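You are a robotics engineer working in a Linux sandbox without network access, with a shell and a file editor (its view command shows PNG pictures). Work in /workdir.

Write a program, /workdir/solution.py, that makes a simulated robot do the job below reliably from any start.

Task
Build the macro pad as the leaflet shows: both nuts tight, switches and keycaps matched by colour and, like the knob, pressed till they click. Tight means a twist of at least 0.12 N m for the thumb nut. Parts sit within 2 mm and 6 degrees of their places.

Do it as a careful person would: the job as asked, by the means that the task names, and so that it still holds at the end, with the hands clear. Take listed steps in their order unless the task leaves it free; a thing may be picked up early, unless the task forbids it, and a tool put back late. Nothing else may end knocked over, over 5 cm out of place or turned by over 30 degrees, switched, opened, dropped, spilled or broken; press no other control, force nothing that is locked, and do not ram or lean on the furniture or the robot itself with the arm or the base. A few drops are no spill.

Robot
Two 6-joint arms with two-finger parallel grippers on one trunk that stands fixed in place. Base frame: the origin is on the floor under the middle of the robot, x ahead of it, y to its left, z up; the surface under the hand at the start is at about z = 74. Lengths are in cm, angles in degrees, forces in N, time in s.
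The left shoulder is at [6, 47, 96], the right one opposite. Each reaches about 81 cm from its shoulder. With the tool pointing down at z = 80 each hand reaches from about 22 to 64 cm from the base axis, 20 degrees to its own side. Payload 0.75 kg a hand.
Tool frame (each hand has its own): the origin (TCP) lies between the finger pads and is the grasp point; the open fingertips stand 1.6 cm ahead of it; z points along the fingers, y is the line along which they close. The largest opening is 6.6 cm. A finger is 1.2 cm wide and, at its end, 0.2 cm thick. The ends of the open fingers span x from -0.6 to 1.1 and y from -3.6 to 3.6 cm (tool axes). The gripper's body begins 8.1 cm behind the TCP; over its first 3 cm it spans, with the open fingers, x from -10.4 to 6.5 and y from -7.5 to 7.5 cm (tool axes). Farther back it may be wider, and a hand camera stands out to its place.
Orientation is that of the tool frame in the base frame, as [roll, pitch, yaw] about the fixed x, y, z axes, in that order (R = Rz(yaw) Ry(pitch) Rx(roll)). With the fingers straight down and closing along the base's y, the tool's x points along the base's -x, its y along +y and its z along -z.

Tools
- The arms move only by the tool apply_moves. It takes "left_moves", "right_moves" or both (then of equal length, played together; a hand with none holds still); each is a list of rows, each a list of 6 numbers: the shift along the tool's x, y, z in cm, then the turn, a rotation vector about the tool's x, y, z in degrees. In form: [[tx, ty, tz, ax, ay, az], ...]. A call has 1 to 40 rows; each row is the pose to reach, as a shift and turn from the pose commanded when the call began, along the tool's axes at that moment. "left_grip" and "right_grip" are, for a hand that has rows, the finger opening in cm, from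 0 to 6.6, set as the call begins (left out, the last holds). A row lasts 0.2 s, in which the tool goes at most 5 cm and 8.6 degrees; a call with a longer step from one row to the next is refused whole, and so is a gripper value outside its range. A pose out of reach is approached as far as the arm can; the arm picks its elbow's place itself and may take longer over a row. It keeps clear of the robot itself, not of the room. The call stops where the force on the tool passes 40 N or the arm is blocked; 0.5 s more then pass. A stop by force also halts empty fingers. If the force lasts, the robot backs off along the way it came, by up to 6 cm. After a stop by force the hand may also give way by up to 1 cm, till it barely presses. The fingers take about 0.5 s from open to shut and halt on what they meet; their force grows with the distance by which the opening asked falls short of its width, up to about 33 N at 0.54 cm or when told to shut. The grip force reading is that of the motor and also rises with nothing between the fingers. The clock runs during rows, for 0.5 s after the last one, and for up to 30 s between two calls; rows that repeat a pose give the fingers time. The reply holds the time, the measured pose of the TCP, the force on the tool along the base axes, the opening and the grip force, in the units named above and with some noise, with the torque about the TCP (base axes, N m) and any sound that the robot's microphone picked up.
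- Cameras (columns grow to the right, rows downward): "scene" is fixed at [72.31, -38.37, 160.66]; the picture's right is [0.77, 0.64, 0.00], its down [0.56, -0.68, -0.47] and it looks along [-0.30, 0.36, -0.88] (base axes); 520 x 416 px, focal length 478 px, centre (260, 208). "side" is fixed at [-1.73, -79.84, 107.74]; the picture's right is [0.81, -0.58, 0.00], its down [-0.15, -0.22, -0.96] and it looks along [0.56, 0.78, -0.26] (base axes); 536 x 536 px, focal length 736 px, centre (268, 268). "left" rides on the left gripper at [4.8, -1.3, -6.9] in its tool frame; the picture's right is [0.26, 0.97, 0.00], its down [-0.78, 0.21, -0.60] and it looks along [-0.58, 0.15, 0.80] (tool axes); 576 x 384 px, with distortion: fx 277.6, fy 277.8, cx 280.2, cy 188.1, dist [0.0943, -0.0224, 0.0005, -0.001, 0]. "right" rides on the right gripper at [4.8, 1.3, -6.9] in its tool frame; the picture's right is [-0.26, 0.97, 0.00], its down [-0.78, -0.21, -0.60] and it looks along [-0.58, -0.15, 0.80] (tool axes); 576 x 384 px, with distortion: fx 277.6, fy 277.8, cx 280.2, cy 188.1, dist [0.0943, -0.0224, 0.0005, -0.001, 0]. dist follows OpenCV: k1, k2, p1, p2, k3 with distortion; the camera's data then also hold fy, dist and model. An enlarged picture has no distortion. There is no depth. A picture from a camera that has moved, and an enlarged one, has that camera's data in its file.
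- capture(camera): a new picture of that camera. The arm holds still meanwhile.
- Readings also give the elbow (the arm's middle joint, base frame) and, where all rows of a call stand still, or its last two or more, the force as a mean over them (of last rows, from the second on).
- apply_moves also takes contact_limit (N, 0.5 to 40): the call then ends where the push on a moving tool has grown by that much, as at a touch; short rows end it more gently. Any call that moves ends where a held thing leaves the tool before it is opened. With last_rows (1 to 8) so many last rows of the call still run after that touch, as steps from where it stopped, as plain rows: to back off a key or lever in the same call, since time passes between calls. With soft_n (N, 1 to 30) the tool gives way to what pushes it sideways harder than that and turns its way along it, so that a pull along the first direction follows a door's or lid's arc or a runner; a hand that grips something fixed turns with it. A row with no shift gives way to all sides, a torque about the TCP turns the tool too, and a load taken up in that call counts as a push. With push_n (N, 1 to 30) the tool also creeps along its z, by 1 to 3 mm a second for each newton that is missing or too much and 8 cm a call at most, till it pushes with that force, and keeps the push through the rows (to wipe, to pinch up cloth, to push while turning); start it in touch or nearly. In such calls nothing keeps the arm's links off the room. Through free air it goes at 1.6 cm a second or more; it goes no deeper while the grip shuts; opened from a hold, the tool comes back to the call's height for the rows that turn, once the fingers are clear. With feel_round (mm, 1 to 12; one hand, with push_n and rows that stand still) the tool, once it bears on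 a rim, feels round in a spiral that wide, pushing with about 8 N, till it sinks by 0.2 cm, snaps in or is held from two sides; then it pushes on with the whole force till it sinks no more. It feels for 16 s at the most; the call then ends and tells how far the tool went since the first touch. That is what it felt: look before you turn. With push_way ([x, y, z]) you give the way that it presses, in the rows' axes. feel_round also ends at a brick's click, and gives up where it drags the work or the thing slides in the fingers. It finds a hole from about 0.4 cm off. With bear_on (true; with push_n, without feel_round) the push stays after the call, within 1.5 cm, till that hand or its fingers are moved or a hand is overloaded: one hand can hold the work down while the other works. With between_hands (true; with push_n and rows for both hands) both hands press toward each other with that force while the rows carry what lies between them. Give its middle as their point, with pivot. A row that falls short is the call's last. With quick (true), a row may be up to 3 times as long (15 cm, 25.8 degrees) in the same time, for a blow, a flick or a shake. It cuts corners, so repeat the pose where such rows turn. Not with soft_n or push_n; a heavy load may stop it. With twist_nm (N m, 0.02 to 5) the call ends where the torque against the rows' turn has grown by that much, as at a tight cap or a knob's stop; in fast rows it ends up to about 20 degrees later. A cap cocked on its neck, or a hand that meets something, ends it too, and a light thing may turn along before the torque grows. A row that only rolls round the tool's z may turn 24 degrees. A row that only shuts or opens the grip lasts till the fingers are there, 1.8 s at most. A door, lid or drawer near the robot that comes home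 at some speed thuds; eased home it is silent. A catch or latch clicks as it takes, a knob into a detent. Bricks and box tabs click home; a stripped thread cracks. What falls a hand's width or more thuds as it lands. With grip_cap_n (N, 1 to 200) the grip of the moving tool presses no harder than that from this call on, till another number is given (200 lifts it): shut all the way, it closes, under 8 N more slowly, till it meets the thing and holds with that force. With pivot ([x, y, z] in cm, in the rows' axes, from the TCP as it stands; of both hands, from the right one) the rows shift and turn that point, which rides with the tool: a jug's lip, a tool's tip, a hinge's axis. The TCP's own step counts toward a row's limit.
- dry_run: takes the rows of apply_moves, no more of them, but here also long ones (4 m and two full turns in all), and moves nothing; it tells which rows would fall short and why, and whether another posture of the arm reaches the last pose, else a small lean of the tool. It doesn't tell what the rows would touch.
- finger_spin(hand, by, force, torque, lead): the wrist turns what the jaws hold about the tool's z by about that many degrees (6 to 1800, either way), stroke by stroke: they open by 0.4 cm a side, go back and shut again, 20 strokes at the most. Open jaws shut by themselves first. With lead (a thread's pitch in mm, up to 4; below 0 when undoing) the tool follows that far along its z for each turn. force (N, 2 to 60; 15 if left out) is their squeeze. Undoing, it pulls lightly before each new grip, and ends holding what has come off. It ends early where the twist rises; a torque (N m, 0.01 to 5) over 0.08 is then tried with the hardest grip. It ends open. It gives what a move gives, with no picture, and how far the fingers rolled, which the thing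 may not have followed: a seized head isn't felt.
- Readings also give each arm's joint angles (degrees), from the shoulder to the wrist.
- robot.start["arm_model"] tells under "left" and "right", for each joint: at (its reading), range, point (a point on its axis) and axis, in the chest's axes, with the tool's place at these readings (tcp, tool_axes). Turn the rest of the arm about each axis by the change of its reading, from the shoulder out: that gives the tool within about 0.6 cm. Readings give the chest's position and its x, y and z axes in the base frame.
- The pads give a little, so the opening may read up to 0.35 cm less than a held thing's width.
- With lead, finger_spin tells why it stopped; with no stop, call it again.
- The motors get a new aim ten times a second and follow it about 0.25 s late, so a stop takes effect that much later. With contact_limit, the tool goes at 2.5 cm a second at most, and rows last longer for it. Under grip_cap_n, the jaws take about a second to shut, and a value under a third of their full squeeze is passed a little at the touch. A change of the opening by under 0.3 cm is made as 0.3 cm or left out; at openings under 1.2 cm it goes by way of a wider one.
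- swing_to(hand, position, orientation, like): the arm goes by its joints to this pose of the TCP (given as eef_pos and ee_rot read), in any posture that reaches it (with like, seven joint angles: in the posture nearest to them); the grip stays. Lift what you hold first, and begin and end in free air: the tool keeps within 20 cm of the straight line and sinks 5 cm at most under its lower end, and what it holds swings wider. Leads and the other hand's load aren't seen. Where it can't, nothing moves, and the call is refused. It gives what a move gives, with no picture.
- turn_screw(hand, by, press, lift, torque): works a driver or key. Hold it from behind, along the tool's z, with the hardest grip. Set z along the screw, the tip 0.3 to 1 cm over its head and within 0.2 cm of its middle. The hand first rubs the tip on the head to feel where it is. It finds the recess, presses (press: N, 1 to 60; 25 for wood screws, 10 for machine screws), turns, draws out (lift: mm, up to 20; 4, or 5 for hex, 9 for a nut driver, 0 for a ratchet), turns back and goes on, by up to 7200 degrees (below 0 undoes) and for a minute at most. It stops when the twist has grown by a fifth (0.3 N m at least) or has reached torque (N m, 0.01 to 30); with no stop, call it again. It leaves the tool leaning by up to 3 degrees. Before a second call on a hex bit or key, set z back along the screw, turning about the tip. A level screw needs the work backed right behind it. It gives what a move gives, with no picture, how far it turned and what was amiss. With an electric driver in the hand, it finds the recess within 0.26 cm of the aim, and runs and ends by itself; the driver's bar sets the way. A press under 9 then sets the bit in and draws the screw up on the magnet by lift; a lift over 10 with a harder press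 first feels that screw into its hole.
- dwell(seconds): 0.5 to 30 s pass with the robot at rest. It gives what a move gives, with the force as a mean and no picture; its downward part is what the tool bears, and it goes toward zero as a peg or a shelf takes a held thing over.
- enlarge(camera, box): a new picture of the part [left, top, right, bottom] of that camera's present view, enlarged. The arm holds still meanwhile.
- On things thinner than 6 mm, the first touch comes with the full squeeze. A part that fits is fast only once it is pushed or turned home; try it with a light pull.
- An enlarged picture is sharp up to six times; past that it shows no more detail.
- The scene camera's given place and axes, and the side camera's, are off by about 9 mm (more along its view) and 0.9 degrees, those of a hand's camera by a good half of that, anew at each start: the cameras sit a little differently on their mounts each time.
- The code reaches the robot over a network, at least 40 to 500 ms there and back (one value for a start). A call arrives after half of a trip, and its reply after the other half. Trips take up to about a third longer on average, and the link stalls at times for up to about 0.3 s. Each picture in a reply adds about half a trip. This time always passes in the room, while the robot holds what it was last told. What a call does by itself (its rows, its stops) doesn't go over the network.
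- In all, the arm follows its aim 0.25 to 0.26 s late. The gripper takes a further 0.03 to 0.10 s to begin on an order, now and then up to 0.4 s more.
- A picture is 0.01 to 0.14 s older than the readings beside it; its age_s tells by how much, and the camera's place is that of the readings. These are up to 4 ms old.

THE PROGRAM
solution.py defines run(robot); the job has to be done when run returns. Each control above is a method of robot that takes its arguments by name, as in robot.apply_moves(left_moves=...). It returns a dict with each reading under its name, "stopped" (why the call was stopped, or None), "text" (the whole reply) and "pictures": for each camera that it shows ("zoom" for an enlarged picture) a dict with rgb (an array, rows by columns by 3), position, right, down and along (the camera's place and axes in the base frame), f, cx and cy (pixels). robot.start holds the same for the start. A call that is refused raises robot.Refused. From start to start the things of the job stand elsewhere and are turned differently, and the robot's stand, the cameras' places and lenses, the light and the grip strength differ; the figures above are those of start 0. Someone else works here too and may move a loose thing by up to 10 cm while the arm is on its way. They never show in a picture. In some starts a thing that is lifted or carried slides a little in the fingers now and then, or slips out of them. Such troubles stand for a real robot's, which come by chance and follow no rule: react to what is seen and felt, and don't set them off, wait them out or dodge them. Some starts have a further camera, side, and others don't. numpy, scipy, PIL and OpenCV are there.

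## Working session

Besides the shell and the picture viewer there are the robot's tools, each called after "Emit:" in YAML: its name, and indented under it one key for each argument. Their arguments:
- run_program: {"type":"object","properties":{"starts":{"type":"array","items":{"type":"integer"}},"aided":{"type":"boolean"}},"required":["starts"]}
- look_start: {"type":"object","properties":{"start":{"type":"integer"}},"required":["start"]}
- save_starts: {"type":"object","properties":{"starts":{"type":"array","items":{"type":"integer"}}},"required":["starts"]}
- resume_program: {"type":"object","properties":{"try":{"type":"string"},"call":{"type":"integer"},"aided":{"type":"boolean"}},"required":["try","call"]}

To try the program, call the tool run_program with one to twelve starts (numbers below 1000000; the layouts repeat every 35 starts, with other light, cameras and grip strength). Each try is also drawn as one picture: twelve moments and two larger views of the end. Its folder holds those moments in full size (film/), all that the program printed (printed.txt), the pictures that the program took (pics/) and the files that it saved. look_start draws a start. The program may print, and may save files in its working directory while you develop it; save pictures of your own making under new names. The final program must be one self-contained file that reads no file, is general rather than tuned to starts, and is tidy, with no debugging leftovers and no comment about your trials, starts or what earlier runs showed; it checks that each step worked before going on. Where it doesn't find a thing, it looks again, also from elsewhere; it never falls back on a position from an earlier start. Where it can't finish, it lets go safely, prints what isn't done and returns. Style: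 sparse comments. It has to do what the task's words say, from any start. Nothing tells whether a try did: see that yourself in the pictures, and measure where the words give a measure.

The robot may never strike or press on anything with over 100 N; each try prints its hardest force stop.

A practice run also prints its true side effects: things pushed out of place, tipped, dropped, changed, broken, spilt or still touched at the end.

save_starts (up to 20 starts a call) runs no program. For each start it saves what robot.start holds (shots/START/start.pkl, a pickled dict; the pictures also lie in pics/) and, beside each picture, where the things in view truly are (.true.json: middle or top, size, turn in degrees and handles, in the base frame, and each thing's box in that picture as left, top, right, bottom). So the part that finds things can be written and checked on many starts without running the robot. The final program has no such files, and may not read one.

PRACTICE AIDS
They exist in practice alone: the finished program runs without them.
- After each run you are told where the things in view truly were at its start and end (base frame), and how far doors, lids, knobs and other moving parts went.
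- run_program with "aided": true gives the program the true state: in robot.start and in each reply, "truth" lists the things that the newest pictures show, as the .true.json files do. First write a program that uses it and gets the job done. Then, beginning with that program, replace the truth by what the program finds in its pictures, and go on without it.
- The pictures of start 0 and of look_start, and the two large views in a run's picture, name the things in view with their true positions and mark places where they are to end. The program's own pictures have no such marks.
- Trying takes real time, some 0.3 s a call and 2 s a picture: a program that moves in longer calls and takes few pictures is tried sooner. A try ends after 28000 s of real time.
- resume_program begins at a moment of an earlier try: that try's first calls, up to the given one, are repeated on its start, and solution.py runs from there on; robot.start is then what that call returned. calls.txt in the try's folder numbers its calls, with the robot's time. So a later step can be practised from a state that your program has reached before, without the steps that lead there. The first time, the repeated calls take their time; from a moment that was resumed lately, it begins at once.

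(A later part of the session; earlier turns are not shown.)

```bash
cd /workdir && ls -la . src dev tools runs && cat src/a_math.py
```

```text
.:
total 48
drwxr-xr-x 10 agent agent 4096 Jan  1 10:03 .
drwxr-xr-x 22 root  root  4096 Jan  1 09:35 ..
drwxr-xr-x  3 agent agent 4096 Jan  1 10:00 dev
drwxr-xr-x  2 agent agent 4096 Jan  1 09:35 pics
drwxr-xr-x 12 agent agent 4096 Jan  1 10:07 runs
drwxr-xr-x 37 agent agent 4096 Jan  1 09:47 shots
-rw-r--r--  1 agent agent 1204 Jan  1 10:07 solution.py
drwxr-xr-x  2 agent agent 4096 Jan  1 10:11 src
drwxr-xr-x  3 agent agent 4096 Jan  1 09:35 start0
drwxr-xr-x  2 agent agent 4096 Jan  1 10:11 tools
drwxr-xr-x  2 agent agent 4096 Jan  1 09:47 view

dev:
total 224
drwxr-xr-x  3 agent agent   4096 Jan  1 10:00 .
drwxr-xr-x 10 agent agent   4096 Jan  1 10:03 ..
drwxr-xr-x  2 agent agent   4096 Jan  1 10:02 __pycache__
-rw-r--r--  1 agent agent 196280 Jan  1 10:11 cal1.pkl
-rw-r--r--  1 agent agent   4342 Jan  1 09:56 geo1.pkl
-rw-r--r--  1 agent agent    711 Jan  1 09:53 kin.py
-rw-r--r--  1 agent agent   2495 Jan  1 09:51 lib.py
-rw-r--r--  1 agent agent   2447 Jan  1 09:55 shapecls.py

runs:
total 48
drwxr-xr-x 12 agent agent 4096 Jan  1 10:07 .
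drwxr-xr-x 10 agent agent 4096 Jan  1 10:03 ..
drwxr-xr-x  3 agent agent 4096 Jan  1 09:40 002_start1
drwxr-xr-x  4 agent agent 4096 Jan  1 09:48 004_start0
drwxr-xr-x  4 agent agent 4096 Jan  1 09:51 005_start2
drwxr-xr-x  4 agent agent 4096 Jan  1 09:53 006_start2
drwxr-xr-x  4 agent agent 4096 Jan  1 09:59 007_start15
drwxr-xr-x  4 agent agent 4096 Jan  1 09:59 007_start32
drwxr-xr-x  4 agent agent 4096 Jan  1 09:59 007_start5
drwxr-xr-x  4 agent agent 4096 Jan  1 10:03 008_start3
drwxr-xr-x  4 agent agent 4096 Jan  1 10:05 009_start3
drwxr-xr-x  4 agent agent 4096 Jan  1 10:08 010_start15

src:
total 32
drwxr-xr-x  2 agent agent 4096 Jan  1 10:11 .
drwxr-xr-x 10 agent agent 4096 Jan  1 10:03 ..
-rw-r--r--  1 agent agent 1419 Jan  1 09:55 a_math.py
-rw-r--r--  1 agent agent 6638 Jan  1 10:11 b_shapes.py
-rw-r--r--  1 agent agent 8285 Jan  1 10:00 c_fit.py

tools:
total 64
drwxr-xr-x  2 agent agent 4096 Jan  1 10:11 .
drwxr-xr-x 10 agent agent 4096 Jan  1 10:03 ..
-rw-r--r--  1 agent agent 1725 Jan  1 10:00 cal1.py
-rw-r--r--  1 agent agent 1956 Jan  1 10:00 cal2.py
-rw-r--r--  1 agent agent 1392 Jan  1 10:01 cal3.py
-rw-r--r--  1 agent agent  915 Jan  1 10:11 cal4.py
-rw-r--r--  1 agent agent  628 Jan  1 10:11 cal5.py
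-rw-r--r--  1 agent agent  757 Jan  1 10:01 fr1.py
-rw-r--r--  1 agent agent  941 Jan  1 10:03 fr2.py
-rw-r--r--  1 agent agent 2634 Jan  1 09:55 geo.py
-rw-r--r--  1 agent agent 2709 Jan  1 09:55 geo1.py
-rw-r--r--  1 agent agent 2165 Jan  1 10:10 geo2.py
-rw-r--r--  1 agent agent 2337 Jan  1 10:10 geo3.py
-rw-r--r--  1 agent agent  780 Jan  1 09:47 mont.py
-rw-r--r--  1 agent agent 1587 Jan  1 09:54 rect.py
-rw-r--r--  1 agent agent  463 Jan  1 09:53 t1.py
import cv2
import numpy as np
from scipy.optimize import least_squares
from scipy.spatial import ConvexHull
from scipy.spatial.transform import Rotation

TABLE = 74.0
UP = np.array([0.0, 0.0, 1.0])


# ---------------------------------------------------------------- geometry

def turn(vector):
    return cv2.Rodrigues(np.radians(np.asarray(vector, float)))[0]


def turn_of(R):
    return np.degrees(Rotation.from_matrix(R[:3, :3]).as_rotvec())


def frame(p=(0, 0, 0), R=None):
    M = np.eye(4)
    M[:3, 3] = p
    if R is not None:
        M[:3, :3] = R[:3, :3]
    return M


def flat(x, y, z=TABLE, yaw=0.0):
    return frame((x, y, z), turn((0, 0, yaw)))


def inv(M):
    return frame(-M[:3, :3].T @ M[:3, 3], M[:3, :3].T)


def apply(M, points):
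    return np.asarray(points, float) @ M[:3, :3].T + M[:3, 3]


def step(six):
    return frame(six[:3], turn(six[3:]))


def gap(A, B):
    """Shift and turn from A to B, in A's axes."""
    D = inv(A) @ B
    return np.r_[D[:3, 3], turn_of(D)]


def yaw_of(M):
    return np.degrees(np.arctan2(M[1, 0] - M[0, 1], M[0, 0] + M[1, 1]))


def tilt_of(M):
    return np.degrees(np.arccos(np.clip(M[2, 2], -1, 1)))


def wrap(angle, period=360.0):
    return (angle + period / 2) % period - period / 2


def norm(v):
    return float(np.linalg.norm(v))


def unit(v):
    v = np.asarray(v, float)
    return v / (np.linalg.norm(v, axis=-1, keepdims=True) + 1e-12)
```

```bash
cd /workdir && cat src/b_shapes.py src/c_fit.py
```

```text
# ---------------------------------------------------------------- shapes of the parts

class Shape:
    """Edges with the normals of their two faces, and convex solids that hide what is behind."""

    def __init__(self):
        self.edges, self.solids, self.arrays = [], [], None

    def table(self):
        if self.arrays is None:
            self.arrays = [np.array(column) for column in zip(*self.edges)]
        return self.arrays

    def line(self, a, b, n1=UP, n2=UP, sharp=True):
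        self.edges.append((np.array(a, float), np.array(b, float), n1, n2, sharp))

    def paint(self, ring):
        for a, b in zip(ring, np.roll(ring, -1, 0)):
            self.line(a, b)
        return self

    def solid(self, *rings):
        planes = ConvexHull(np.vstack(rings)).equations
        self.solids.append(np.unique(planes.round(5), axis=0))
        return self

    def body(self, *rings, convex=True, foot=True):
        """A body through rings that run anticlockwise, from the bottom up."""
        sides = [unit(np.cross(np.roll(lo + hi, -1, 0) - lo - hi, hi - lo)) for lo, hi in zip(rings, rings[1:])]
        faces = [np.tile(-UP, (len(rings[0]), 1)), *sides, np.tile(UP, (len(rings[0]), 1))]
        for k, ring in enumerate(rings):
            for i, (a, b) in enumerate(zip(ring, np.roll(ring, -1, 0))):
                if k or foot:
                    self.line(a, b, faces[k][i], faces[k + 1][i], faces[k][i] @ faces[k + 1][i] < 0.95)
                if k < len(sides):
                    self.line(a, rings[k + 1][i], sides[k][i - 1], sides[k][i], sides[k][i - 1] @ sides[k][i] < 0.8)
        return self.solid(*rings) if convex else self

    def add(self, other, pose):
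        R = pose[:3, :3]
        self.edges += [(apply(pose, a), apply(pose, b), R @ n1, R @ n2, s) for a, b, n1, n2, s in other.edges]
        self.solids += [planes @ inv(pose) for planes in other.solids]
        return self


def polygon(corners, z):
    return np.array([(x, y, z) for x, y in corners], float)


def oblong(x0, x1, y0, y1, z):
    return polygon([(x0, y0), (x1, y0), (x1, y1), (x0, y1)], z)


def square(half, z, at=(0, 0), cut=0.0):
    h, c = half, half - cut
    corners = [(-c, -h), (c, -h), (h, -c), (h, c), (c, h), (-c, h), (-h, c), (-h, -c)]
    return polygon(corners if cut else corners[::2], z) + (*at, 0)


def circle(radius, z, at=(0, 0), sides=24):
    angles = np.linspace(0, 2 * np.pi, sides, endpoint=False)
    return polygon(zip(at[0] + radius * np.cos(angles), at[1] + radius * np.sin(angles)), z)


SEATS = {'red': (-3.9, 1.6), 'orange': (-1.3, 1.6), 'yellow': (1.3, 1.6), 'green': (-3.9, -1.6),
         'blue': (-1.3, -1.6), 'purple': (1.3, -1.6), 'pink': (3.9, -1.6)}
ENCODER, STUDS = (3.9, 1.6), ((-6.4, 0.0), (6.4, 0.0))
FLOOR, RIM, DECK, STUD_TOP = 1.0, 1.6, 2.1, 3.3
PAD_X, TIP_Z = 0.36, 1.665


def case_shape():
    long, wide, x, y, notch, usb = 7.8, 3.3, 5.35, 2.68, 1.5, (-4.06, -2.95)
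    shape = Shape().body(oblong(-long, long, -wide, wide, 0.02), oblong(-long, long, -wide, wide, 0.6))
    shape.solid(oblong(-long, long, -wide, wide, 0), oblong(-long, long, -wide, wide, FLOOR))
    for wall in ([(-long, -wide), (-notch, -wide), (-notch, -y), (-x, -y), (-x, y), (usb[0], y), (usb[0], wide), (-long, wide)],
                 [(usb[1], y), (-notch, y), (-notch, wide), (usb[1], wide)],
                 [(long, wide), (notch, wide), (notch, y), (x, y), (x, -y), (notch, -y), (notch, -wide), (long, -wide)]):
        shape.body(polygon(wall, FLOOR), polygon(wall, RIM), convex=False)
    for block in ((-long, -x, -wide, wide), (x, long, -wide, wide), (-long, -notch, -wide, -y), (notch, long, -wide, -y),
                  (notch, long, y, wide), (usb[1], -notch, y, wide), (-long, usb[0], y, wide)):
        shape.solid(oblong(*block, 0), oblong(*block, RIM))
    for x0, x1, side in ((-notch, notch, wide), (-notch, notch, -wide), (*usb, wide)):
        shape.line((x0, side, FLOOR), (x1, side, FLOOR))
    for at in STUDS:
        shape.body(circle(0.245, RIM, at, 12), circle(0.245, 3.15, at, 12), circle(0.16, STUD_TOP, at, 12))
    return shape


def encoder_shape():
    shape = Shape().body(square(0.66, 0.5, ENCODER), square(0.66, 1.17, ENCODER))
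    return shape.body(circle(0.3, 1.17, ENCODER, 16), circle(0.3, 2.45, ENCODER, 16), circle(0.22, 2.57, ENCODER, 16))


def board_shape():
    shape = encoder_shape().body(oblong(-5.3, 5.3, -2.6, 2.6, 0.03), oblong(-5.3, 5.3, -2.6, 2.6, 0.5))
    for x, y in SEATS.values():
        for dx, dy in ((0.4, 0), (0, 0.4), (-0.4, 0), (0, -0.4)):
            shape.paint(circle(0.135, 0.5, (x + dx, y + dy), 8))
    return shape.body(oblong(-3.94, -3.12, 2.6, 3.06, 0.06), oblong(-3.94, -3.12, 2.6, 3.06, 0.28))


def plate_shape():
    shape = Shape().body(oblong(-7.4, 7.4, -2.9, 2.9, 0.015), oblong(-7.4, 7.4, -2.9, 2.9, 0.5))
    for at in SEATS.values():
        shape.paint(square(1.09, 0.5, at))
    for at in STUDS:
        shape.paint(circle(0.288, 0.5, at, 12))
    return shape.paint(square(0.82, 0.5, ENCODER))


def switch_shape():
    shape = Shape().body(square(0.695, 0.08), square(0.695, 0.47)).body(square(0.78, 0.47), square(0.78, 0.59))
    shape.body(square(0.757, 0.59, cut=0.085), square(0.757, 0.85, cut=0.085), square(0.59, 1.15, cut=0.085))
    a, t = 0.2, 0.065
    cross = [(a, -t), (a, t), (t, t), (t, a), (-t, a), (-t, t), (-a, t), (-a, -t), (-t, -t), (-t, -a), (t, -a), (t, -t)]
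    shape.body(polygon(cross, 1.15), polygon(cross, 1.5), convex=False, foot=False)
    shape.solid(oblong(-a, a, -t, t, 1.15), oblong(-a, a, -t, t, 1.5)).solid(oblong(-t, t, -a, a, 1.15), oblong(-t, t, -a, a, 1.5))
    return shape.paint(square(0.341, 1.155))


def cap_shape():
    return Shape().body(square(0.9, 0.04, cut=0.077), square(0.9, 0.47, cut=0.077), square(0.707, 1.15, cut=0.072))


def nut_shape():
    shape = Shape().body(circle(0.89, 0.05), circle(0.89, 0.925), circle(0.844, 1.0))
    return shape.paint(circle(0.289, 1.0, sides=12))


def knob_shape():
    return Shape().body(circle(0.9, 0.05), circle(0.9, 1.4), circle(0.8, 1.5))


def finger_shape(opening):
    shape = Shape()
    for side in (1, -1):
        root, tip = (sorted(side * (opening / 2 + np.array(y))) for y in ((0.551, 2.781), (-0.004, 0.175)))
        shape.body(oblong(-2.158, 1.997, *root, -4.1), oblong(-0.132, 0.862, *tip, TIP_Z))
    shape.edges = [(*edge[:4], False) for edge in shape.edges if max(edge[0][2], edge[1][2]) > 0]
    return shape


SHAPES = {'case': case_shape(), 'board': board_shape(), 'plate': plate_shape(), 'switch': switch_shape(),
          'cap': cap_shape(), 'nut': nut_shape(), 'knob': knob_shape()}


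# ---------------------------------------------------------------- fitting shapes to pictures

class Picture:
    def __init__(self, data):
        self.rgb = np.ascontiguousarray(data['rgb'])
        self.f, self.c = data['f'], np.array([data['cx'], data['cy']]) - 0.5
        self.size = np.array(self.rgb.shape[1::-1])
        smooth = cv2.GaussianBlur(self.rgb.astype(np.float32) / 255, (0, 0), 0.7)
        self.lab = cv2.cvtColor(smooth, cv2.COLOR_RGB2Lab)
        self.blockers = []

    def project(self, points):
        return self.f * points[..., :2] / np.maximum(points[..., 2:], 0.1) + self.c

    def ray(self, pixel):
        pixel = np.asarray(pixel, float)
        return np.concatenate([(pixel - self.c) / self.f, np.ones(pixel.shape[:-1] + (1,))], -1)

    def inside(self, pixels, margin=0):
        return np.all((pixels >= margin) & (pixels <= self.size - 1 - margin), -1)

    def read(self, pixels, image=None):
        maps = np.asarray(pixels, np.float32).reshape(len(pixels), -1, 2)
        values = cv2.remap(self.lab if image is None else image, maps, None, cv2.INTER_LINEAR,
                           borderMode=cv2.BORDER_REPLICATE)
        return values.reshape(np.shape(pixels)[:-1] + values.shape[2:])


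def hidden(points, blockers, slack=0.03):
    """Which points (camera frame) lie behind one of the (shape, pose) pairs."""
    out = np.zeros(len(points), bool)
    for shape, pose in blockers:
        back = inv(pose)
        eye, rays = back[:3, 3], points @ back[:3, :3].T
        for planes in shape.solids:
            room = -(planes[:, :3] @ eye + planes[:, 3] + slack)
            rate = rays @ planes[:, :3].T
            hit = room / np.where(np.abs(rate) < 1e-9, 1e-9, rate)
            enter = np.where(rate < 0, hit, 0).max(1)
            leave = np.where(rate >= 0, hit, 1).min(1)
            out |= enter < np.minimum(leave, 1)
    return out


def outline(pic, shape, pose, spacing=5.0, blockers=()):
    """Sample points on the edges that the picture should show, with their edge's number."""
    a, b, n1, n2, sharp = shape.table()
    eye = inv(pose)[:3, 3]
    sight = unit(eye - (a + b) / 2)
    f1, f2 = (n1 * sight).sum(1), (n2 * sight).sum(1)
    shown = np.flatnonzero((np.maximum(f1, f2) > np.where(sharp, 0.08, 0)) & (sharp | (f1 * f2 <= 0)))
    length = np.linalg.norm(pic.project(apply(pose, a[shown])) - pic.project(apply(pose, b[shown])), axis=1)
    total = np.cumsum(np.minimum(length, 3000))
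    marks = np.arange(spacing / 2, total[-1] if len(total) else 0, spacing)
    slot = np.searchsorted(total, marks)
    edge = shown[slot]
    share = (total[slot] - marks) / np.minimum(length, 3000)[slot]
    points = a[edge] + (b - a)[edge] * share[:, None]
    seen = apply(pose, points)
    keep = pic.inside(pic.project(seen), 3) & (seen[:, 2] > 1)
    keep[keep] = ~hidden(seen[keep], [(shape, pose), *pic.blockers, *blockers])
    return points[keep], unit(b - a)[edge[keep]], edge[keep]


def across(pic, pose, points, tangents):
    pixels = pic.project(apply(pose, points))
    along = unit(pic.project(apply(pose, points + 0.01 * tangents)) - pixels)
    return pixels, along, np.c_[-along[:, 1], along[:, 0]]


def find_edges(pic, pixels, along, normal, reach, count=3):
    """The strongest colour steps across each sample: their offsets and strengths."""
    stride = max(1.0, reach / 14)
    offsets = np.arange(-np.ceil(reach / stride) - 2, np.ceil(reach / stride) + 3) * stride
    grid = (pixels[:, None, None] + offsets[None, :, None, None] * normal[:, None, None]
            + np.array([-2.0, 0, 2.0])[None, None, :, None] * along[:, None, None])
    profile = pic.read(grid).mean(2) * (0.8, 1, 1)
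    slope = np.linalg.norm(profile[:, 2:] - profile[:, :-2], axis=2)
    left, mid, right = slope[:, :-2], slope[:, 1:-1], slope[:, 2:]
    peak = np.where((mid >= left) & (mid > right), mid, 0)
    fine = offsets[2:-2] + stride * np.clip(0.5 * (left - right) / np.minimum(left + right - 2 * mid, -1e-6), -0.5, 0.5)
    best = np.argsort(-peak, 1)[:, :count]
    return np.take_along_axis(fine, best, 1), np.take_along_axis(peak, best, 1)


class Fit:
    def __init__(self, pose, info=None, score=0.0, count=0):
        self.pose, self.info, self.score, self.count = pose, info, score, count


def fit(pic, shape, pose, spread, reach=0.3, blockers=(), prior=None, spacing=5.0):
    """Refine a pose (camera frame). Spread: how far it may lie from the prior, in its own axes."""
    prior = pose if prior is None else prior
    stiff = np.diag(1 / np.asarray(spread, float) ** 2)
    scale = pic.f / norm(pose[:3, 3])
    last = max(2.5, 0.035 * scale)
    span = max(reach * scale, last)
    for span in np.geomspace(span, last, 2 + int(np.log(span / last) / 0.45)):
        points, tangents, _ = outline(pic, shape, pose, spacing, blockers)
        if len(points) < 12:
            return Fit(pose)
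        pixels, along, normal = across(pic, pose, points, tangents)
        offset, strength = find_edges(pic, pixels, along, normal, span)
        trust = strength ** 2 / (strength ** 2 + 9.0) * (strength / (strength.max(1, keepdims=True) + 1e-6)) ** 0.5
        target = (pixels * normal).sum(1)[:, None] + offset
        for width in np.array([0.6, 0.45, 0.35, 0.3]) * span:
            seen = apply(pose, points)
            miss = target - (pic.project(seen) * normal).sum(1)[:, None]
            weight = trust * np.exp(-0.5 * (miss / width) ** 2)
            weight = weight / (weight.sum(1, keepdims=True) + 0.15)
            pull = pic.f / seen[:, 2:] * np.c_[normal, -(normal * seen[:, :2]).sum(1) / seen[:, 2]] @ pose[:3, :3]
            J = np.c_[pull, np.radians(np.cross(points, pull))]
            noise = (2.0 * width) ** 2 * max(1.0, len(points) / 150)
            info = (J * weight.sum(1)[:, None]).T @ J / noise
            push = J.T @ (weight * miss).sum(1) / noise + stiff @ gap(pose, prior)
            pose = pose @ step(np.linalg.solve(info + stiff, push))
    match = (trust * np.exp(-0.5 * (miss / (0.5 * last)) ** 2)).max(1)
    return Fit(pose, info, float(match.mean()), len(points))


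def edge_maps(pic, shrink):
    """Edge strength across each of eight directions, saturated and widened."""
    small = cv2.resize(pic.lab, None, fx=1 / shrink, fy=1 / shrink, interpolation=cv2.INTER_AREA) * np.float32((0.8, 1, 1))
    gx, gy = (cv2.Sobel(small, cv2.CV_32F, *d, scale=0.25) for d in ((1, 0), (0, 1)))
    xx, xy, yy = (gx * gx).sum(2), (gx * gy).sum(2), (gy * gy).sum(2)
    maps = []
    for angle in np.arange(8) * np.pi / 8:
        power = xx * np.cos(angle) ** 2 + xy * np.sin(2 * angle) + yy * np.sin(angle) ** 2
        share = (power / (xx + yy + 1e-6)) ** 3
        maps.append(cv2.GaussianBlur((share * power / (power + 30)).astype(np.float32), (0, 0), 0.8))
    return np.array(maps)


def search(pic, shape, poses, radius, spread, grain=0.1, tries=3, blockers=()):
    """Slide the outlines of the poses over the picture; refine the best places. Best fit first."""
    scale = pic.f / norm(poses[0][:3, 3])
    shrink = max(1.0, grain * scale)
    n = int(np.ceil(radius * scale / shrink))
    maps = np.pad(edge_maps(pic, shrink), ((0, 0), (n + 1, n + 1), (n + 1, n + 1)))
    windows = np.lib.stride_tricks.sliding_window_view(maps, (2 * n + 1, 2 * n + 1), (1, 2))
    peaks = []
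    for pose in poses:
        points, tangents, _ = outline(pic, shape, pose, 2.5 * shrink, blockers)
        if len(points) < 12:
            continue
        pixels, _, normal = across(pic, pose, points, tangents)
        u, v = np.round((pixels + 0.5) / shrink + 0.5).astype(int).T
        way = np.round(np.arctan2(normal[:, 1], normal[:, 0]) * 8 / np.pi).astype(int) % 8
        score = windows[way, v, u].mean(0)
        rows, columns = np.nonzero(score >= cv2.dilate(score, np.ones((5, 5))))
        for k in np.argsort(-score[rows, columns])[:tries]:
            sight = pic.ray(pic.project(pose[:3, 3]) + shrink * (np.array([columns[k], rows[k]]) - n))
            peaks.append((score[rows[k], columns[k]], frame(unit(sight) * norm(pose[:3, 3]), pose)))
    peaks.sort(key=lambda peak: -peak[0])
    fits = [fit(pic, shape, pose, spread, 2.5 * grain, blockers) for _, pose in peaks[:tries]]
    return sorted(fits, key=lambda f: -f.score) or [Fit(poses[0])]
```

```bash
cd /workdir && cat dev/lib.py dev/kin.py tools/mont.py tools/geo.py; cat solution.py
```

```text
import numpy as np, pickle, time, cv2
from scipy.spatial.transform import Rotation as Rot
def rpy(a): return Rot.from_euler('xyz',a,degrees=True).as_matrix()
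def rv(v): return Rot.from_rotvec(np.radians(v)).as_matrix()
def vr(R): return np.degrees(Rot.from_matrix(R).as_rotvec())
def T(R,p):
    M=np.eye(4);M[:3,:3]=R;M[:3,3]=p;return M
def down(yaw=0,lean=0):
    return rpy([0,0,yaw])@rpy([0,-lean,0])@np.diag([-1.,1,-1])
class Bot:
    def __init__(s,robot):
        s.robot=robot;s.r=dict(robot.start);s.log=[('start',{},robot.start)]
    def call(s,name,**k):
        r=getattr(s.robot,name)(**k)
        s.r.update(r);s.log.append((name,k,{**{a:b for a,b in s.r.items() if a not in('pictures','truth')},**r}));return r
    def pose(s,h): return T(rpy(s.r[h+'_ee_rot']),s.r[h+'_eef_pos'])
    def rel(s,h,D,step=2.5,ang=6,hold=0,grip=None,**k):
        t=D[:3,3];w=vr(D[:3,:3]);n=int(max(1,np.ceil(np.linalg.norm(t)/step),np.ceil(np.linalg.norm(w)/ang)))
        n=min(n,40-hold)
        rows=[[*map(float,t*i/n),*map(float,w*i/n)] for i in range(1,n+1)];rows+=[rows[-1]]*hold
        k[h+'_moves']=rows
        if grip is not None:k[h+'_grip']=grip
        return s.call('apply_moves',**k)
    def go(s,h,p,R,**k): return s.rel(h,np.linalg.inv(s.pose(h))@T(R,p),**k)
    def shift(s,h,d,**k): return s.rel(h,T(np.eye(3),s.pose(h)[:3,:3].T@np.array(d,float)),**k)
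    def save(s): pickle.dump(s.log,open('log.pkl','wb'))
CAMP={'left':np.array([4.8,-1.3,-6.9]),'right':np.array([4.8,1.3,-6.9])}
def eul(R): return [float(x) for x in Rot.from_matrix(R).as_euler('xyz',degrees=True)]
def campose(p): 
    R=np.stack([p['right'],p['down'],p['along']],1);u,_,v=np.linalg.svd(R);return T(u@v,p['position'])
class Bot2(Bot):
    def __init__(s,robot):
        super().__init__(robot)
        s.X={h:np.linalg.inv(s.pose(h))@campose(robot.start['pictures'][h]) for h in('left','right')}
        s.K={h:robot.start['pictures'][h] for h in('left','right')}
    def swing(s,h,p,R):
        try: return s.call('swing_to',hand=h,position=[float(x) for x in p],orientation=eul(R))
        except s.robot.Refused as e: print('refused',np.round(p,1),e)
    def zoom(s,h,P,width):
        c=(np.linalg.inv(s.pose(h)@s.X[h])@np.r_[P,1])[:3];K=s.K[h]
        u=K['cx']+K['f']*c[0]/c[2];v=K['cy']+K['f']*c[1]/c[2]
        w=min(576,max(96,K['f']*width/c[2]));hh=w*2/3
        l=np.clip(u-w/2,0,576-w);t=np.clip(v-hh/2,0,384-hh)
        return s.call('enlarge',camera=h,box=[int(l),int(t),int(l+w),int(t+hh)])
import numpy as np
from lib import *
def Rx(a): c,s=np.cos(a),np.sin(a);return np.array([[1,0,0],[0,c,-s],[0,s,c]])
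def Ry(a): c,s=np.cos(a),np.sin(a);return np.array([[c,0,s],[0,1,0],[-s,0,c]])
def Rz(a): c,s=np.cos(a),np.sin(a);return np.array([[c,-s,0],[s,c,0],[0,0,1]])
def fk(h,q,L=(5.955,30,30,20.0),base=(6,47,96)):
    s=1 if h=='right' else -1
    q=np.radians(q)
    p=np.array([base[0],-s*base[1],base[2]],float)
    R=Rz(s*q[0])@Ry(q[1]);p=p+R@[L[0],0,L[1]]
    R=R@Ry(q[2]);p=p+R@[0,0,L[2]]
    R=R@Rz(s*q[3])@Ry(q[4])@Rz(s*q[5]);p=p+R@[0,0,L[3]]
    return T(R,p)
def q6(r,h): q=r[h+'_joint angles'];return np.array(q[:2]+q[3:],float)
def rpose(r,h): return T(rpy(r[h+'_ee_rot']),r[h+'_eef_pos'])
import sys,cv2,numpy as np
def mont(files,out,cols=3,scale=1.0,labels=None):
    ims=[cv2.imread(f) if isinstance(f,str) else f for f in files]
    ims=[cv2.resize(i,None,fx=scale,fy=scale,interpolation=cv2.INTER_AREA if scale<1 else cv2.INTER_CUBIC) for i in ims]
    h=max(i.shape[0] for i in ims);w=max(i.shape[1] for i in ims)
    rows=(len(ims)+cols-1)//cols
    M=np.zeros((rows*h,cols*w,3),np.uint8)
    for k,i in enumerate(ims):
        r,c=divmod(k,cols);M[r*h:r*h+i.shape[0],c*w:c*w+i.shape[1]]=i
        l=labels[k] if labels else (files[k][-28:] if isinstance(files[k],str) else str(k))
        cv2.putText(M,l,(c*w+4,r*h+14),0,0.45,(0,255,255),1)
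    cv2.imwrite(out,M)
if __name__=='__main__':
    mont(sys.argv[4:],sys.argv[1],int(sys.argv[2]),float(sys.argv[3]))
import sys,json,pickle; sys.path.insert(0,'/workdir/tools')
from mont import mont
for f in ('src/a_math.py','dev/shapecls.py','src/c_fit.py'): exec(open('/workdir/'+f).read())
np.set_printoptions(precision=3,suppress=True,linewidth=200)
def load(n,run='006_start2'):
    j=json.load(open(f'/workdir/runs/{run}/pics/{n:03d}_zoom.json'));j['rgb']=cv2.imread(f'/workdir/runs/{run}/pics/{n:03d}_zoom.png')[...,::-1]
    p=Picture(j);R=np.stack([j['right'],j['down'],j['along']],1);u,_,v=np.linalg.svd(R);p.cam=frame(j['position'],u@v);return p
def draw(pic,items,s=1):
    im=cv2.resize(pic.rgb[...,::-1],None,fx=s,fy=s,interpolation=cv2.INTER_CUBIC)
    for shape,pose in items:
        P,_,_=outline(pic,shape,pose,4)
        for u in (pic.project(apply(pose,P))+0.5)*s-0.5: cv2.circle(im,tuple(int(x*16) for x in u),10,(0,0,255),-1,cv2.LINE_AA,4)
    return im
def search(pic,shape,pose,rng,stepc,yaws=(0,),spread=(1,1,1,3,3,8),reach=0.4):
    best=None
    for dx in np.arange(-rng,rng+1e-6,stepc):
        for dy in np.arange(-rng,rng+1e-6,stepc):
          for yw in yaws:
            f=fit(pic,shape,pose@flat(dx,dy,0,yw),spread,reach,spacing=10)
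            if best is None or f.score*f.count**.3>best.score*best.count**.3:best=f
    return fit(pic,shape,best.pose,spread,reach/3)
def adjust(make,par,free,pics,poses,rounds=(4,3,2.5,2,2)):
    par=dict(par)
    for reach in rounds:
        sh=make(**par);obs=[]
        a,b=sh.table()[:2]
        for pic,pose in zip(pics,poses):
            P,Tg,E=outline(pic,sh,pose,3)
            px,al,n=across(pic,pose,P,Tg);off,st=find_edges(pic,px,al,n,reach*getattr(pic,'k',1),1)
            ok=st[:,0]>3
            t=((P-a[E])*(b-a)[E]).sum(1)/((b-a)[E]**2).sum(1)
            obs.append((E[ok],t[ok],n[ok],((px*n).sum(1)+off[:,0])[ok]))
        def res(x):
            a,b=make(**{**par,**dict(zip(free,x))}).table()[:2];r=[]
            for i,(E,t,n,tg) in enumerate(obs):
                P=a[E]+(b-a)[E]*t[:,None];po=poses[i]@step(x[len(free)+6*i:][:6])
                r.append((pics[i].project(apply(po,P))*n).sum(1)-tg)
            r.append((x[:len(free)]-np.array([par[k] for k in free]))*10)
            return np.concatenate(r)
        s=least_squares(res,np.r_[[par[k] for k in free],np.zeros(6*len(pics))],loss='cauchy',f_scale=0.5*getattr(pics[0],'k',1),max_nfev=12)
        par.update(zip(free,s.x));poses=[p@step(s.x[len(free)+6*i:][:6]) for i,p in enumerate(poses)]
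    sd=np.sqrt(np.diag(np.linalg.pinv(s.jac.T@s.jac)))*0.5
    print('med res',np.median(np.abs(s.fun)),{k:(round(float(par[k]),3),round(float(sd[i]),3)) for i,k in enumerate(free)})
    return par,poses
import sys; sys.path.insert(0,'/workdir/dev')
from kin import *
def run(robot):
    b=Bot2(robot)
    b.swing('right',[25,-40,102],down(0))
    b.swing('left',[26,6,86],down(0))
    for w in (6.6,4,1.8,0):
        b.rel('left',np.eye(4),hold=4,grip=w);print(b.r['left_width'])
        b.call('enlarge',camera='left',box=[130,60,430,260] if w>3 else [200,90,380,210])
    b.rel('left',np.eye(4),hold=4,grip=1.8)
    for yaw in (0,90):
        b.swing('left',[28,3,84],down(yaw))
        R=down(70,45)
        b.swing('right',np.array([28,3,84])-R@[-1,0,12],R)
        b.zoom('right',[28,3,85.5],13)
        b.call('capture',camera='right')
        b.swing('right',[25,-30,100],down(0))
    b.swing('left',[25,40,102],down(0))
    h='right';off=np.array([-0.3,0.0,0.6])
    def views(P,locs):
        for yaw,lean in locs:
            R=down(yaw,lean)
            if b.swing(h,np.array(P)+off-R@np.array([1,0,5.5]),R): b.call('dwell',seconds=0.5);b.zoom(h,P,6)
    views([43.2,-15.8,74.8],[(0,0),(45,0),(0,40),(43,45),(88,30)])
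    views([46.1,-24.3,74.6],[(10,0),(55,0),(10,40),(55,45)])
    for p in ([45,-22,96],):
        b.swing(h,p,down(0)); b.call('enlarge',camera=h,box=[0,0,576,384])
    b.save()
```

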